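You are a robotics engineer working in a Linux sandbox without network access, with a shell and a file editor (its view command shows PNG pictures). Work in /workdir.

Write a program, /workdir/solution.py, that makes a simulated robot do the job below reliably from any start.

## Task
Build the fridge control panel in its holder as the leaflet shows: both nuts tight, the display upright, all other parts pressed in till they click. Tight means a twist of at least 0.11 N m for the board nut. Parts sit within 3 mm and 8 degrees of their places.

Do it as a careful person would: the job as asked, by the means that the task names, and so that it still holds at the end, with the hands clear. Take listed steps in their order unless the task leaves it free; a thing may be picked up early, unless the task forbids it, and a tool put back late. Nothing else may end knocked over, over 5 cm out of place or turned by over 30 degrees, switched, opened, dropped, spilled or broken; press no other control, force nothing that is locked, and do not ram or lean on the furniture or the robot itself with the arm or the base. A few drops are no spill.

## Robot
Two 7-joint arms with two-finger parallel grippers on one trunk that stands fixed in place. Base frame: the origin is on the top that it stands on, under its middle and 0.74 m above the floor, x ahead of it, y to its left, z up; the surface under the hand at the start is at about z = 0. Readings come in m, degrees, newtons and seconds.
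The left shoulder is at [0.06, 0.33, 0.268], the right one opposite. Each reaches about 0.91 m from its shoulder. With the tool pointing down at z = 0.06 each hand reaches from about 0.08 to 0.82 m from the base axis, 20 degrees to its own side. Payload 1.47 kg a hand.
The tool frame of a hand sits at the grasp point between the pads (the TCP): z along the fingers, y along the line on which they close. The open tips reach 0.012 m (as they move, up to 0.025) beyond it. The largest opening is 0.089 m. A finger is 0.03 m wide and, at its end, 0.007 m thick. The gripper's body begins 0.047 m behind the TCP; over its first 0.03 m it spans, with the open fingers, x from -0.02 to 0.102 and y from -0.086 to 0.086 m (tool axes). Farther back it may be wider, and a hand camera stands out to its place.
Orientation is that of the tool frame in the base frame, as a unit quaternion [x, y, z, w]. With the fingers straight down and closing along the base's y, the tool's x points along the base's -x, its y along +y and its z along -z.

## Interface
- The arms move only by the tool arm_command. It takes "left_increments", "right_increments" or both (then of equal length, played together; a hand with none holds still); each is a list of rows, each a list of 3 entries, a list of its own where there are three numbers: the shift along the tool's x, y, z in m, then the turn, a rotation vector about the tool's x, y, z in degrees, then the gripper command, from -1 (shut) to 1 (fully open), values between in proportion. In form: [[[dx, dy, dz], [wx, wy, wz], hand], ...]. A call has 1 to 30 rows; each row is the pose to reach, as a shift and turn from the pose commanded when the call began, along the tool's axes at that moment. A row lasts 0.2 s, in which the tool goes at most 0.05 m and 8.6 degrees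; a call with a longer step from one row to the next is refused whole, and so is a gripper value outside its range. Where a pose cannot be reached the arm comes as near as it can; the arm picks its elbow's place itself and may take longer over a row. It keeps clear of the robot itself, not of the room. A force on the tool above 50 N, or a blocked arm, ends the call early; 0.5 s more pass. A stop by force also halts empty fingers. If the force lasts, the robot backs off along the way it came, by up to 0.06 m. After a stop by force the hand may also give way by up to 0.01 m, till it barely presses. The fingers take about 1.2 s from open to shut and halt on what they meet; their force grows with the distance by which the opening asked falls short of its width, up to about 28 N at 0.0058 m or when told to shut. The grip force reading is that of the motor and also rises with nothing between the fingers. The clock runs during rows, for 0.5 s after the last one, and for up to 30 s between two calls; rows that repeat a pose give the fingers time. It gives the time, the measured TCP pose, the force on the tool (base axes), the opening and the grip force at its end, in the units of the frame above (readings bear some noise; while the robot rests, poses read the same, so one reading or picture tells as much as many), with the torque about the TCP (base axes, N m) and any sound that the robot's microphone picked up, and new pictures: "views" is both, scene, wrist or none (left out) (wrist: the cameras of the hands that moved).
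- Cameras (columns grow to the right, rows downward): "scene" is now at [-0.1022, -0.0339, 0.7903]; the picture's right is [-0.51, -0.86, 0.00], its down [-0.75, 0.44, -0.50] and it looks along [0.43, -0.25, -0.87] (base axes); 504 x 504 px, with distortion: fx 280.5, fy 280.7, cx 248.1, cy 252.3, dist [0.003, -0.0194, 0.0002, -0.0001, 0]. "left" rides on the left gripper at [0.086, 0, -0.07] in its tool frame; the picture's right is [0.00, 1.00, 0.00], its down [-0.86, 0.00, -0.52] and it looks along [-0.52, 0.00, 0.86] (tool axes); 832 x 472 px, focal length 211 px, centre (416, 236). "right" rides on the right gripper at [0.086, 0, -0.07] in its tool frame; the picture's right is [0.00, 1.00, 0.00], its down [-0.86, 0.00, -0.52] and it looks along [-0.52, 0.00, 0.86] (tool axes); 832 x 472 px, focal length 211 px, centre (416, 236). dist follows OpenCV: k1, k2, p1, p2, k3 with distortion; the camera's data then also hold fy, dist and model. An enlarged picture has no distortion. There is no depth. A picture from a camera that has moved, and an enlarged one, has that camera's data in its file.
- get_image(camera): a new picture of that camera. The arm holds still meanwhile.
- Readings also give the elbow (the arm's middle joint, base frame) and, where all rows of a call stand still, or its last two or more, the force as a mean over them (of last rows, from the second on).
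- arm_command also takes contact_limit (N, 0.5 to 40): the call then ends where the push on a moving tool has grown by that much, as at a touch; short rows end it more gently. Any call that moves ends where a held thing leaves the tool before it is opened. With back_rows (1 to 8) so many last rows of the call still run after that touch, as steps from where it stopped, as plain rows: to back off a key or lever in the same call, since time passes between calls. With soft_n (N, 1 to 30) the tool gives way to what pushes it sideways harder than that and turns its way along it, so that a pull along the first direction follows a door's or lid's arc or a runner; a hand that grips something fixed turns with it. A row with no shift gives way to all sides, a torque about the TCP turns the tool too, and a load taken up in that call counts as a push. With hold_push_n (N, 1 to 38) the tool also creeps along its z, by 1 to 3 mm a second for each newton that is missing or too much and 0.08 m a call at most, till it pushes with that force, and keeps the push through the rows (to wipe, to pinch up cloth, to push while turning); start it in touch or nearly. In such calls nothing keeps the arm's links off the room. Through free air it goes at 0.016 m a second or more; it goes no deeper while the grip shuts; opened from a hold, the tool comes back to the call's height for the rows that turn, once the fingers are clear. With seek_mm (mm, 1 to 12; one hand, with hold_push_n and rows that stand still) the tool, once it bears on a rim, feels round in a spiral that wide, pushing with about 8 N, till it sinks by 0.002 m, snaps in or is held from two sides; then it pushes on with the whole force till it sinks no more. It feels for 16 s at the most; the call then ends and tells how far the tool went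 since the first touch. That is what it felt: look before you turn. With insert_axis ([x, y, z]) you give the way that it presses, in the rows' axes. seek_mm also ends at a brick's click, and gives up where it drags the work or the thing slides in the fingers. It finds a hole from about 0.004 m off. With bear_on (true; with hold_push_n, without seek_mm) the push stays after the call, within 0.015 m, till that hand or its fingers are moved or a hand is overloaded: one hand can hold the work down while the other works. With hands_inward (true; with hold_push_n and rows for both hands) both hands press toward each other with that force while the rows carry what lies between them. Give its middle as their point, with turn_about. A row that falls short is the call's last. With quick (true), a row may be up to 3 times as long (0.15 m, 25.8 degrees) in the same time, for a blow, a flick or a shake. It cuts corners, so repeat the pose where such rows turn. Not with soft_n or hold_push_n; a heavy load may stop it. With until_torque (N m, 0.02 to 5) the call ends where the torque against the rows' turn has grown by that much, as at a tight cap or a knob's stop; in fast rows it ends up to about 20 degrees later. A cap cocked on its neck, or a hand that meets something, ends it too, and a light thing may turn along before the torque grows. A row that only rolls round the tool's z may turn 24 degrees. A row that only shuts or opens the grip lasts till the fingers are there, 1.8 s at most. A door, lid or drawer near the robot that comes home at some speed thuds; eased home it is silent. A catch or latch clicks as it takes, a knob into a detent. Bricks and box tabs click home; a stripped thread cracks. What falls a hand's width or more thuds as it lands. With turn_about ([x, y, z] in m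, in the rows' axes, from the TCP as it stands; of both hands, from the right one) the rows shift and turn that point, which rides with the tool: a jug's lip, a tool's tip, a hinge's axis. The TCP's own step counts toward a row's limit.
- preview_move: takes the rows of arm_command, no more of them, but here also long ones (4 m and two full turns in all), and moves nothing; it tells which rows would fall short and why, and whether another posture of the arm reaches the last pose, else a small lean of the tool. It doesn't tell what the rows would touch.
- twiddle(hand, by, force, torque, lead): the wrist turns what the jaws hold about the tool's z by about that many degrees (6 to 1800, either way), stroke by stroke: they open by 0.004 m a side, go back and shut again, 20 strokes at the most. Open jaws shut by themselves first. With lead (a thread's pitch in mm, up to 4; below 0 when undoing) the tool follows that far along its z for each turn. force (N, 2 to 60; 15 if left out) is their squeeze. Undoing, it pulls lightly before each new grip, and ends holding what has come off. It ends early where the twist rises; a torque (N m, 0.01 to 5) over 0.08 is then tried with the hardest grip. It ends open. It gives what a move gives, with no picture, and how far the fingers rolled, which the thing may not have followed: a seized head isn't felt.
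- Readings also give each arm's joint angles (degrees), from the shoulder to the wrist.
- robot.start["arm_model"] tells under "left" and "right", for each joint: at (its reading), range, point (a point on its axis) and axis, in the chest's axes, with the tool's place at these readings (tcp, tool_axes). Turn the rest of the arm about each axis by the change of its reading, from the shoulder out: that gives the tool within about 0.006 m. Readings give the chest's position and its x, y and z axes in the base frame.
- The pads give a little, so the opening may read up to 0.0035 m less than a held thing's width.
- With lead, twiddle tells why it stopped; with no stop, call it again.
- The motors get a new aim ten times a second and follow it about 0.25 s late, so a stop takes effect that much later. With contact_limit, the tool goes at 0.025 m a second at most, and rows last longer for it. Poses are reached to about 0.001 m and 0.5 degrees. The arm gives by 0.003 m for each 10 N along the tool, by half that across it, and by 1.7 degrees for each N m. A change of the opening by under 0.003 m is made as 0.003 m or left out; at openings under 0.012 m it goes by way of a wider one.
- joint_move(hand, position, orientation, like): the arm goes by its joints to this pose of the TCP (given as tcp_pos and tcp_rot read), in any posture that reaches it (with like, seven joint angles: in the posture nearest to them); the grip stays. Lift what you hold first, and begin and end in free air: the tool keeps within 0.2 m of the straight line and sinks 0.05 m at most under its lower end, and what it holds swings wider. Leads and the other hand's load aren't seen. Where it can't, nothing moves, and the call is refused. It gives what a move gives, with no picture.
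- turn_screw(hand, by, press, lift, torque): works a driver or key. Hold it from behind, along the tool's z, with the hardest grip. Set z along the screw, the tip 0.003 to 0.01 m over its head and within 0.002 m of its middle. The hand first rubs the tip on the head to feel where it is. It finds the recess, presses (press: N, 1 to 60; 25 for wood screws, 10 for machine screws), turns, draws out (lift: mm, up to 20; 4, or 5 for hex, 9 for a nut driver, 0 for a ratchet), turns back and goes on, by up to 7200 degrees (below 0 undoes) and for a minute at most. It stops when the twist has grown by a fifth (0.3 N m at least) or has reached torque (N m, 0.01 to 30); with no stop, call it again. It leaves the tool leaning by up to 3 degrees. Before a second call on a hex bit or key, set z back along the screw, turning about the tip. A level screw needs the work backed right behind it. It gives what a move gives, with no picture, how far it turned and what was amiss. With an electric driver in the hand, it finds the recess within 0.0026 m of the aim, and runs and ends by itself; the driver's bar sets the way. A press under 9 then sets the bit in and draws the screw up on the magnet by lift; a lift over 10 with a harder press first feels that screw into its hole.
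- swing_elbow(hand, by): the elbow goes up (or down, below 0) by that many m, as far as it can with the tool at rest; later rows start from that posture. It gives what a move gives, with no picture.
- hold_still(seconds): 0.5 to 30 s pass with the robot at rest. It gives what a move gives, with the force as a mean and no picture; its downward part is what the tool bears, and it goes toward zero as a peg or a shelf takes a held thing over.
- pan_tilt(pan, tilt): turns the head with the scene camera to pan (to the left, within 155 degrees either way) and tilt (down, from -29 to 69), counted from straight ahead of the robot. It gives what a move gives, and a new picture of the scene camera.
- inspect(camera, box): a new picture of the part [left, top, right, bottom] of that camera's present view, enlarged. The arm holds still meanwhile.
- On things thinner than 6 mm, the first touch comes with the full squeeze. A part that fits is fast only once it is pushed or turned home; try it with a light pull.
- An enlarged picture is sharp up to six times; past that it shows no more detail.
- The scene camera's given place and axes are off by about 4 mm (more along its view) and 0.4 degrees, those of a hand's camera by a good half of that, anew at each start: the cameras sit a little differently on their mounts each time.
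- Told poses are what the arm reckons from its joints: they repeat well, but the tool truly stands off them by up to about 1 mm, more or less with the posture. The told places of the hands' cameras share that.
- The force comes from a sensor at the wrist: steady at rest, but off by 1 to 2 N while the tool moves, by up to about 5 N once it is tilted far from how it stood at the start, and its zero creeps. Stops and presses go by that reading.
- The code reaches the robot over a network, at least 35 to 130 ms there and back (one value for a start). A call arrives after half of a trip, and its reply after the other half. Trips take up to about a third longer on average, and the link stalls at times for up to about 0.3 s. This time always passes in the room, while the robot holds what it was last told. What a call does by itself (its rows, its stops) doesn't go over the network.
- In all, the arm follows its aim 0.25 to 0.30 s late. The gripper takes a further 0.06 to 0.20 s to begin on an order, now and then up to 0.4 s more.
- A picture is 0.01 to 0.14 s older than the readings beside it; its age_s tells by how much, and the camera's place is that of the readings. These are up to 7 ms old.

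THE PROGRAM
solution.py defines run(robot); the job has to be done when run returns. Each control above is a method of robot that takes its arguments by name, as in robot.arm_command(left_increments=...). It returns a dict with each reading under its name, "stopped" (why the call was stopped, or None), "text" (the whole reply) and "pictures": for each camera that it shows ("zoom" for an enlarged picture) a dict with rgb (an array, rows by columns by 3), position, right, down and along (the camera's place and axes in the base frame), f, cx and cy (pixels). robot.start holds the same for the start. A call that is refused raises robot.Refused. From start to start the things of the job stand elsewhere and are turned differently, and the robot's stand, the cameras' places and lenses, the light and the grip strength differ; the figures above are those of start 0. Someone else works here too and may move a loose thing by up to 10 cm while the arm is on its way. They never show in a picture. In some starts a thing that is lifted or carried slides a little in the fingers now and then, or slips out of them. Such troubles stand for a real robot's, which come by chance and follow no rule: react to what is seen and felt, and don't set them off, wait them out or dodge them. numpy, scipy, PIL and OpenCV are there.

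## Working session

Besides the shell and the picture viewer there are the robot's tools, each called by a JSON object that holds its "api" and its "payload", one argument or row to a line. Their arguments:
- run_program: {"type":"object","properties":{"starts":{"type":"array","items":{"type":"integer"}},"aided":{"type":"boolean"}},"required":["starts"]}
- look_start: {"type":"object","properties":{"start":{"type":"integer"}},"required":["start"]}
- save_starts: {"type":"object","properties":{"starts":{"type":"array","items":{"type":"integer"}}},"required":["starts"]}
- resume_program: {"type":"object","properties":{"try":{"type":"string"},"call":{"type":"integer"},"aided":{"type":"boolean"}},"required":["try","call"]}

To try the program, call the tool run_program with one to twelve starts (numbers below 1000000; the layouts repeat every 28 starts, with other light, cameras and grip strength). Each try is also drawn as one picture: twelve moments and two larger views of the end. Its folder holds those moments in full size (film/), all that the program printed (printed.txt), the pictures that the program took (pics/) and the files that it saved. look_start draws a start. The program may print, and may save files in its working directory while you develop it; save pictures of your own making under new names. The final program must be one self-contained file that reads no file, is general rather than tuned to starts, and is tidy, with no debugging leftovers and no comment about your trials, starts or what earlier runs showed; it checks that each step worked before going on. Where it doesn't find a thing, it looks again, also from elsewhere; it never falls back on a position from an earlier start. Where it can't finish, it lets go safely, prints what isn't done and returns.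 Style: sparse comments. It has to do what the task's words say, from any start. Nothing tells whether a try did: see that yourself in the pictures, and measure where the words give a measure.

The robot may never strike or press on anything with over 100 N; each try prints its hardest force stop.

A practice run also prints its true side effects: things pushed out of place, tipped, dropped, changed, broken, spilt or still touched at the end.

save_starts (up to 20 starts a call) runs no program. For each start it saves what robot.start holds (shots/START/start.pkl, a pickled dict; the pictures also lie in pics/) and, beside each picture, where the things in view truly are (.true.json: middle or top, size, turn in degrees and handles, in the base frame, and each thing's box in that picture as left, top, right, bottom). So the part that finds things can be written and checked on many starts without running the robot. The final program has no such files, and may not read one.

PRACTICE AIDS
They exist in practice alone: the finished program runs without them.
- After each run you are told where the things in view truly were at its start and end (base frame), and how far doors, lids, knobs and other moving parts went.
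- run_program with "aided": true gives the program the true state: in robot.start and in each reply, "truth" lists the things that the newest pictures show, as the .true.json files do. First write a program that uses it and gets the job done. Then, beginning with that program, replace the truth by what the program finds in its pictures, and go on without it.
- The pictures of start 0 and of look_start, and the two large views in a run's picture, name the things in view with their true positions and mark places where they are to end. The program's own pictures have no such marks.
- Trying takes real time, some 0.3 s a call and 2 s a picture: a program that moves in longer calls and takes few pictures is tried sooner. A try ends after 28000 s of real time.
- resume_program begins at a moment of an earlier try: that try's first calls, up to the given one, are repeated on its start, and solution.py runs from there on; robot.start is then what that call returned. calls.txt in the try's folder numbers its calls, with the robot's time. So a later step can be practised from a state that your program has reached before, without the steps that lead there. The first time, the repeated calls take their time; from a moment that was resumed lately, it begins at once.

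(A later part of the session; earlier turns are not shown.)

View /workdir/pics/a.png

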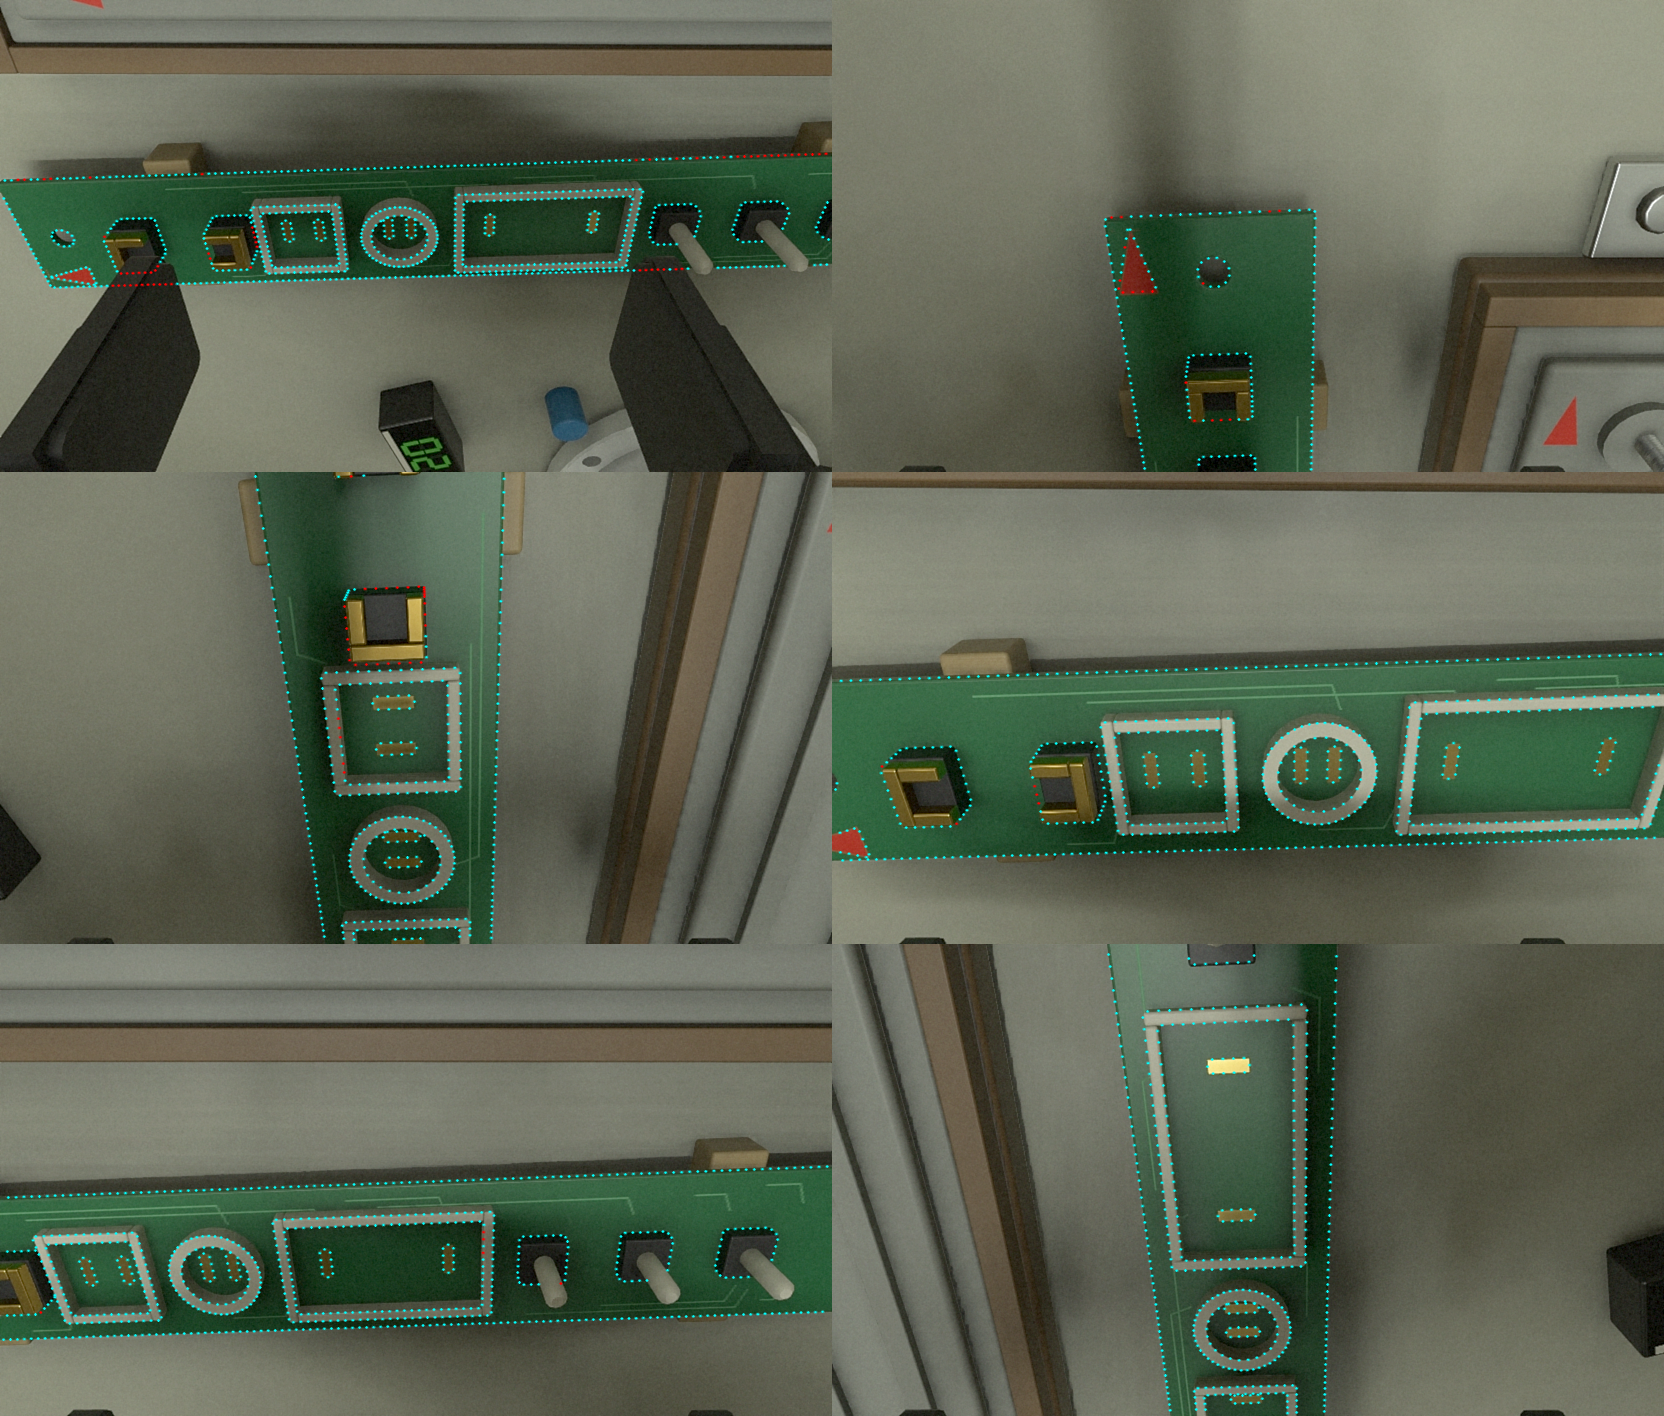

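```bash
cd /workdir; ls -la . src dev runs; cat src/00_head.py src/10_fit.py
```

```text
.:
total 44
drwxr-xr-x  8 agent agent 4096 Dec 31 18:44 .
drwxr-xr-x 22 root  root  4096 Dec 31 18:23 ..
drwxr-xr-x  2 agent agent 4096 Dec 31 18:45 dev
drwxr-xr-x  2 agent agent 4096 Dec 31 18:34 pics
drwxr-xr-x  7 agent agent 4096 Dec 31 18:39 runs
drwxr-xr-x 30 agent agent 4096 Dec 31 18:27 shots
-rw-r--r--  1 agent agent 6439 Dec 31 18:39 solution.py
drwxr-xr-x  2 agent agent 4096 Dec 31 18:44 src
drwxr-xr-x  3 agent agent 4096 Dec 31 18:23 start0

dev:
total 68
drwxr-xr-x 2 agent agent 4096 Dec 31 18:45 .
drwxr-xr-x 8 agent agent 4096 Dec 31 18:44 ..
-rw-r--r-- 1 agent agent 2142 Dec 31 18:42 armtest.py
-rw-r--r-- 1 agent agent 1898 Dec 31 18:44 common.py
-rw-r--r-- 1 agent agent 2567 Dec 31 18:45 dims.py
-rw-r--r-- 1 agent agent 1580 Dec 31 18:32 e1.py
-rw-r--r-- 1 agent agent 3040 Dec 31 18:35 e2.py
-rw-r--r-- 1 agent agent 1002 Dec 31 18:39 e3.py
-rw-r--r-- 1 agent agent  610 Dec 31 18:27 lay.py
-rw-r--r-- 1 agent agent 4682 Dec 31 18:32 lib0.py
-rw-r--r-- 1 agent agent  961 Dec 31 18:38 logs.py
-rw-r--r-- 1 agent agent  755 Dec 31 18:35 logwrap.py
-rw-r--r-- 1 agent agent 1185 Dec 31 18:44 m1.py
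-rw-r--r-- 1 agent agent 1467 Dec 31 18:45 m2.py
-rw-r--r-- 1 agent agent 1186 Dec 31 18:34 rect.py
-rw-r--r-- 1 agent agent  873 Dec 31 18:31 sheet.py

runs:
total 28
drwxr-xr-x 7 agent agent 4096 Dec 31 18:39 .
drwxr-xr-x 8 agent agent 4096 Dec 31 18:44 ..
drwxr-xr-x 4 agent agent 4096 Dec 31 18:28 003_start0
drwxr-xr-x 4 agent agent 4096 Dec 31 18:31 004_start0
drwxr-xr-x 4 agent agent 4096 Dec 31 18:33 005_start0
drwxr-xr-x 4 agent agent 4096 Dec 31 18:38 006_start0
drwxr-xr-x 4 agent agent 4096 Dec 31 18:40 007_start1

src:
total 28
drwxr-xr-x 2 agent agent  4096 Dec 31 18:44 .
drwxr-xr-x 8 agent agent  4096 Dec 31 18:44 ..
-rw-r--r-- 1 agent agent  1769 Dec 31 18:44 00_head.py
-rw-r--r-- 1 agent agent 13230 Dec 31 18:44 10_fit.py
"""Builds the fridge control panel: board, nuts, fuse, buzzer, relay, display, cover, key caps."""
import itertools
from dataclasses import dataclass

import cv2
import numpy as np
from scipy.spatial.transform import Rotation

MM = 0.001
EX, EY, EZ = np.eye(3)


class Trouble(Exception):
    """A step did not work; it may be tried again."""


class GiveUp(Exception):
    """The job cannot be finished."""


# ---------------------------------------------------------------- geometry

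def turn(vector):
    return Rotation.from_rotvec(vector).as_matrix()


def turn_vector(matrix):
    return Rotation.from_matrix(matrix).as_rotvec()


def unit(vector):
    return vector / np.linalg.norm(vector, axis=-1, keepdims=True)


def wrap(angle, period=2 * np.pi):
    return (angle + period / 2) % period - period / 2


class Pose:
    def __init__(self, p=(0, 0, 0), R=None):
        self.p = np.array(p, float)
        self.R = np.eye(3) if R is None else np.array(R, float)

    @staticmethod
    def flat(x, y, z, yaw):
        return Pose((x, y, z), turn(EZ * yaw))

    def __matmul__(self, other):
        return Pose(self.p + self.R @ other.p, self.R @ other.R)

    def __call__(self, points):
        return np.asarray(points) @ self.R.T + self.p

    def inv(self):
        return Pose(-self.R.T @ self.p, self.R.T)

    def shifted(self, by):
        return Pose(self.p + by, self.R)

    def nudged(self, step):
        return Pose(self.p + step[:3], turn(step[3:6]) @ self.R)

    def step_to(self, other):
        return np.r_[other.p - self.p, turn_vector(other.R @ self.R.T)]

    @property
    def yaw(self):
        return np.arctan2(self.R[1, 0], self.R[0, 0])

    @property
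    def tilt(self):
        return np.arccos(np.clip(self.R[2, 2], -1, 1))


# ---------------------------------------------------------------- edge models and their fit to pictures

BRIGHT = np.array([1, 1, 1]) / 3
RED = np.array([1, -0.5, -0.5])
GREEN = np.array([-0.5, 1, -0.5])
BLUE = np.array([-0.7, -0.3, 1])
YELLOW = np.array([0.5, 0.5, -1])
ORANGE = np.array([1, 0, -1])
ANY = np.zeros(3)


def rectangle(x, y, length, width):
    return np.array([x, y]) + np.array([[-1, -1], [1, -1], [1, 1], [-1, 1]]) * [length / 2, width / 2]


def circle(x, y, diameter, corners=36):
    angle = np.arange(corners) * 2 * np.pi / corners
    return np.array([x, y]) + np.c_[np.cos(angle), np.sin(angle)] * diameter / 2


class Shape:
    """Edges and hiding solids of a thing, given in mm.

    Each edge point has a tangent, a direction that points into the thing, the colour that grows
    in that direction, and the normals of the two faces that meet there.
    """

    def __init__(self, spacing=2.0):
        self.spacing = spacing
        self.rows = []
        self.solids = []

    def line(self, a, b, inward, colour=ANY, faces=(EZ, EZ), outline=False, tag=0):
        a, b = np.asarray(a, float), np.asarray(b, float)
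        count = max(1, int(round(np.linalg.norm(b - a) / self.spacing)))
        for share in (np.arange(count) + 0.5) / count:
            self.rows.append(np.r_[(a + share * (b - a)) * MM, unit(b - a), inward, colour, *faces, outline, tag])
        return self

    def patch(self, polygon, z, colour=ANY, tag=0):
        """A flat mark; its corners run counter-clockwise."""
        for a, b in zip(polygon, np.roll(polygon, -1, 0)):
            self.line(np.r_[a, z], np.r_[b, z], np.cross(EZ, unit(np.r_[b - a, 0])), colour, tag=tag)
        return self

    def solid(self, polygon, low, high):
        out = np.cross(unit(np.c_[np.roll(polygon, -1, 0) - polygon, np.zeros(len(polygon))]), EZ)
        self.solids.append((np.vstack([out, EZ, -EZ]), np.r_[(out[:, :2] * polygon).sum(1), high, -low] * MM))
        return out

    def prism(self, polygon, low, high, colour=ANY, foot=True, creases=False, tag=0):
        """A convex upright solid: its outline in its colour, and its inner edges if asked."""
        out = self.solid(polygon, low, high)
        for a, b, side, before in zip(polygon, np.roll(polygon, -1, 0), out, np.roll(out, 1, 0)):
            self.line(np.r_[a, high], np.r_[b, high], -side - EZ, colour, (side, EZ), not creases, tag)
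            if foot:
                self.line(np.r_[a, low], np.r_[b, low], EZ - side, colour, (side, -EZ), True, tag)
            self.line(np.r_[a, low], np.r_[a, high], -side - before, colour, (side, before), True, tag)
        return self

    def done(self):
        rows = np.array(self.rows)
        self.points, self.tangents, self.inward, self.colour, self.face_a, self.face_b = np.split(rows[:, :18], 6, 1)
        self.outline, self.tag = rows[:, 18] > 0, rows[:, 19].astype(int)
        return self

    def hides(self, eye, points, slack=0.6 * MM):
        hidden = np.zeros(len(points), bool)
        rays = points - eye
        end = 1 - slack / np.linalg.norm(rays, axis=1)
        for normals, offsets in self.solids:
            rate = rays @ normals.T
            rate[np.abs(rate) < 1e-12] = 1e-12
            at = (offsets - 0.15 * MM - normals @ eye) / rate
            enter = np.where(rate < 0, at, 0).max(1)
            leave = np.where(rate > 0, at, 1).min(1)
            hidden |= enter < np.minimum(leave, end)
        return hidden

    def seen_from(self, eye):
        """Indices of the edge points in sight, and their colours."""
        rays = eye - self.points
        a, b = (rays * self.face_a).sum(1) > 0, (rays * self.face_b).sum(1) > 0
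        index = np.flatnonzero((a != b) | (a & b & ~self.outline))
        index = index[~self.hides(eye, self.points[index])]
        crease = (a & b & (self.face_a != self.face_b).any(1))[index]
        return index, np.where(crease[:, None], 0, self.colour[index])


class View:
    """A picture with the corrected pose of its camera and what the hand hides in it."""

    def __init__(self, picture, mount=np.zeros(6), tint=None, tool=None, screens=()):
        axes = np.c_[picture['right'], picture['down'], picture['along']]
        self.told = Pose(picture['position'], Rotation.from_matrix(axes).as_matrix())
        self.camera = self.told @ Pose().nudged(mount)
        self.f = picture['f']
        self.centre = np.array([picture['cx'], picture['cy']]) - 0.5
        self.tool, self.screens = tool, list(screens)
        self.rgb = picture['rgb']
        self.size = np.array(self.rgb.shape[1::-1])
        self.tint = grey_tint(self.rgb) if tint is None else tint
        self.image = cv2.GaussianBlur((self.rgb / self.tint).astype(np.float32), (0, 0), 0.8)

    def project(self, points, camera=None):
        camera = camera or self.camera
        local = (np.asarray(points) - camera.p) @ camera.R
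        return self.centre + self.f * local[..., :2] / np.maximum(local[..., 2:], 1e-4)

    def on_plane(self, pixels, z):
        pixels = np.asarray(pixels, float)
        rays = np.concatenate([(pixels - self.centre) / self.f, np.ones_like(pixels[..., :1])], -1) @ self.camera.R.T
        return self.camera.p + rays * (z - self.camera.p[2]) / np.minimum(rays[..., 2:], -1e-3)

    def shows(self, points, border=3):
        points = np.asarray(points)
        pixels = self.project(points)
        seen = ((pixels > border) & (pixels < self.size - border)).all(-1)
        for shape, pose in self.screens:
            back = pose.inv()
            seen[seen] = ~shape.hides(back(self.camera.p), back(points[seen]))
        return seen

    def sample(self, pixels):
        flat = np.asarray(pixels, np.float32).reshape(len(pixels), -1, 2)
        values = cv2.remap(self.image, flat, None, cv2.INTER_LINEAR, borderMode=cv2.BORDER_REPLICATE)
        return values.reshape(*np.shape(pixels)[:-1], 3)


def grey_tint(rgb):
    """The colour cast, from the many grey pixels of a picture."""
    pixels = cv2.blur(rgb, (5, 5))[::5, ::5].reshape(-1, 3) + 1.0
    pixels = pixels[pixels.mean(1) >= np.percentile(pixels.mean(1), 40)]
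    shares = pixels / pixels.mean(1, keepdims=True)
    tint = np.median(shares, 0)
    for width in (0.1, 0.05, 0.03):
        weight = np.exp(-((shares - tint) ** 2).sum(1) / width ** 2) + 1e-12
        tint = weight @ shares / weight.sum()
    return tint


class Sighting:
    """The edge points of one shape in one view, and the picture's contrast across each of them."""

    def __init__(self, view, shape, place, x, reach):
        self.view, self.place = view, place
        pose, camera = place(x, view)
        index, colour = shape.seen_from(pose.inv()(camera.p))
        keep = view.shows(pose(shape.points[index]))
        self.index, colour = index[keep], colour[keep]
        self.points, self.tag = shape.points[self.index], shape.tag[self.index]
        self.origin = self.pixels(x)
        along = unit(view.project(pose(self.points + 0.2 * MM * shape.tangents[self.index]), camera) - self.origin + 1e-9)
        inward = view.project(pose(self.points + 0.2 * MM * shape.inward[self.index]), camera) - self.origin
        self.normal = along[:, ::-1] * [1, -1]
        self.normal *= np.where((self.normal * inward).sum(1) < 0, -1, 1)[:, None]
        self.pixel = np.maximum((pose(self.points) - camera.p) @ camera.R[:, 2], 0.02) / view.f
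        self.steps = int(np.clip(reach / self.pixel.min(), 2, 90)) + 3 if len(self.index) else 3
        self.contrast = np.zeros((len(self.index), 2 * self.steps - 1))
        if len(self.index):
            self.contrast = self.profile(along, colour, shape.spacing * MM)

    def profile(self, along, colour, spacing):
        across = np.arange(-self.steps, self.steps + 1)[:, None, None] * self.normal[:, None, None]
        width = np.clip(0.4 * spacing / self.pixel, 0.7, 4)[:, None] * np.linspace(-1, 1, 5)
        spots = self.origin[:, None, None] + across + (width[..., None] * along[:, None])[:, None]
        values = self.view.sample(spots).mean(2)
        level = cv2.blur(values.mean(2), (9, 1))[:, 1:-1] + 25
        slope = (values[:, 2:] - values[:, :-2]) / level[..., None]
        signed = (slope * colour[:, None]).sum(2)
        return np.where(colour.any(1)[:, None], np.maximum(signed, 0), np.sqrt((slope ** 2).mean(2)))

    def pixels(self, x):
        pose, camera = self.place(x, self.view)
        return self.view.project(pose(self.points), camera)

    def offsets(self, x):
        return ((self.pixels(x) - self.origin) * self.normal).sum(1)

    def slopes(self, x):
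        here = self.offsets(x)
        return np.array([self.offsets(x + step) - here for step in np.eye(len(x)) * 1e-5]).T / 1e-5

    def support(self, offsets, blur):
        votes = self.contrast / (self.contrast + 0.06)
        votes = cv2.GaussianBlur(votes.astype(np.float32), (0, 1), blur, sigmaY=1e-3)
        column = np.clip(np.rint(offsets).astype(int) + self.steps - 1, 0, votes.shape[1] - 1)
        return votes[np.arange(len(votes)), column].sum(-1)

    def peaks(self, reach):
        """Offset of the nearest clear edge from each point, and a weight for it."""
        at = np.arange(self.contrast.shape[1]) - self.steps + 1
        c = self.contrast
        top = np.pad((c[:, 1:-1] >= c[:, :-2]) & (c[:, 1:-1] > c[:, 2:]), ((0, 0), (1, 1)))
        width = np.maximum(reach / self.pixel, 1.5)[:, None]
        best = np.clip((top * c * np.exp(-(at / width) ** 2)).argmax(1), 1, len(at) - 2)
        rows = np.arange(len(c))
        left, middle, right = c[rows, best - 1], c[rows, best], c[rows, best + 1]
        shift = np.clip(0.5 * (left - right) / np.minimum(left - 2 * middle + right, -1e-6), -0.5, 0.5)
        return at[best] + shift, top[rows, best] * middle ** 2 / (middle ** 2 + 0.04 ** 2)


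@dataclass
class Fit:
    x: np.ndarray
    score: float
    count: int
    sightings: list
    hits: list

    def share(self, tag):
        hits = np.concatenate([hit[s.tag == tag] for s, hit in zip(self.sightings, self.hits)] + [[]])
        return hits.mean() if len(hits) else 0.0


def fit_edges(items, x, spread, search=None, reach=(1.2 * MM, 0.7 * MM, 0.5 * MM)):
    """Fits parameters x so that shapes lie on the edges of pictures.

    items: (view, shape, place), where place(x, view) gives the poses of shape and camera.
    spread: how far each parameter may be off. search: (span, step) of each, for a first grid search.
    """
    prior = np.array(x, float)
    x = prior.copy()

    def sight(far):
        return [s for s in (Sighting(*item, x, far) for item in items) if len(s.index)]

    if search is not None:
        axes = [np.linspace(-span, span, 2 * int(round(span / step)) + 1) for span, step in search]
        grid = np.array(list(itertools.product(*axes)))
        votes = np.zeros(len(grid))
        for probe, item in ((Sighting(*item, x, 0), item) for item in items):
            if len(probe.index):
                slopes = probe.slopes(x)
                far = (np.abs(slopes) @ [span for span, _ in search] * probe.pixel).max()
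                blur = max(0.35 * np.median(np.abs(slopes) @ [step * (span > 0) for span, step in search]), 0.6)
                sighting = Sighting(*item, x, far)
                for part in np.array_split(np.arange(len(grid)), len(grid) // 1500 + 1):
                    votes[part] += sighting.support(grid[part] @ slopes.T, blur)
        x = x + grid[np.argmax(votes * (1 - 0.02 * ((grid / spread) ** 2).mean(1)))]
    sightings, hits = [], []
    for far in reach:
        sightings = sight(far)
        if not sightings:
            return Fit(x, 0.0, 0, [], [])
        found, strength = (np.concatenate(v) for v in zip(*(s.peaks(far) for s in sightings)))
        pixel = np.concatenate([s.pixel for s in sightings])
        noise = np.maximum(0.3 * far / pixel, 0.6)
        slopes = np.vstack([s.slopes(x) for s in sightings])
        step = np.zeros(len(x))
        for _ in range(6):
            miss = found - slopes @ step
            weight = 0.3 * strength / (noise ** 2 + miss ** 2) * noise ** 2 / (noise ** 2 + 0.25 * miss ** 2)
            normal = slopes.T @ (weight[:, None] * slopes) + np.diag(1 / np.square(spread))
            step = np.linalg.solve(normal, slopes.T @ (weight * found) + (prior - x) / np.square(spread))
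        x = x + step
        hit = strength * (np.abs(found - slopes @ step) < np.maximum(0.45 * MM / pixel, 1.2))
        hits = np.split(hit, np.cumsum([len(s.index) for s in sightings])[:-1])
    return Fit(x, float(hit.mean()), len(hit), sightings, hits)


FLAT = (0, 1, 5)
LEVEL = (0, 1, 2, 5)
FREE = (0, 1, 2, 3, 4, 5)


def fit_pose(views, shape, pose, free=FLAT, spread=(0.01, 0.01, 0.2), search=None, frame=None, **more):
    """Fits a pose, which moves along and about the free axes of a frame (the base, if none)."""
    frame = frame or Pose()
    local = frame.inv() @ pose

    def posed(x):
        step = np.zeros(6)
        step[list(free)] = x
        return frame @ local.nudged(step)

    items = [(view, shape, lambda x, view: (posed(x), view.camera)) for view in views]
    fit = fit_edges(items, np.zeros(len(free)), np.array(spread), search, **more)
    return posed(fit.x), fit
```

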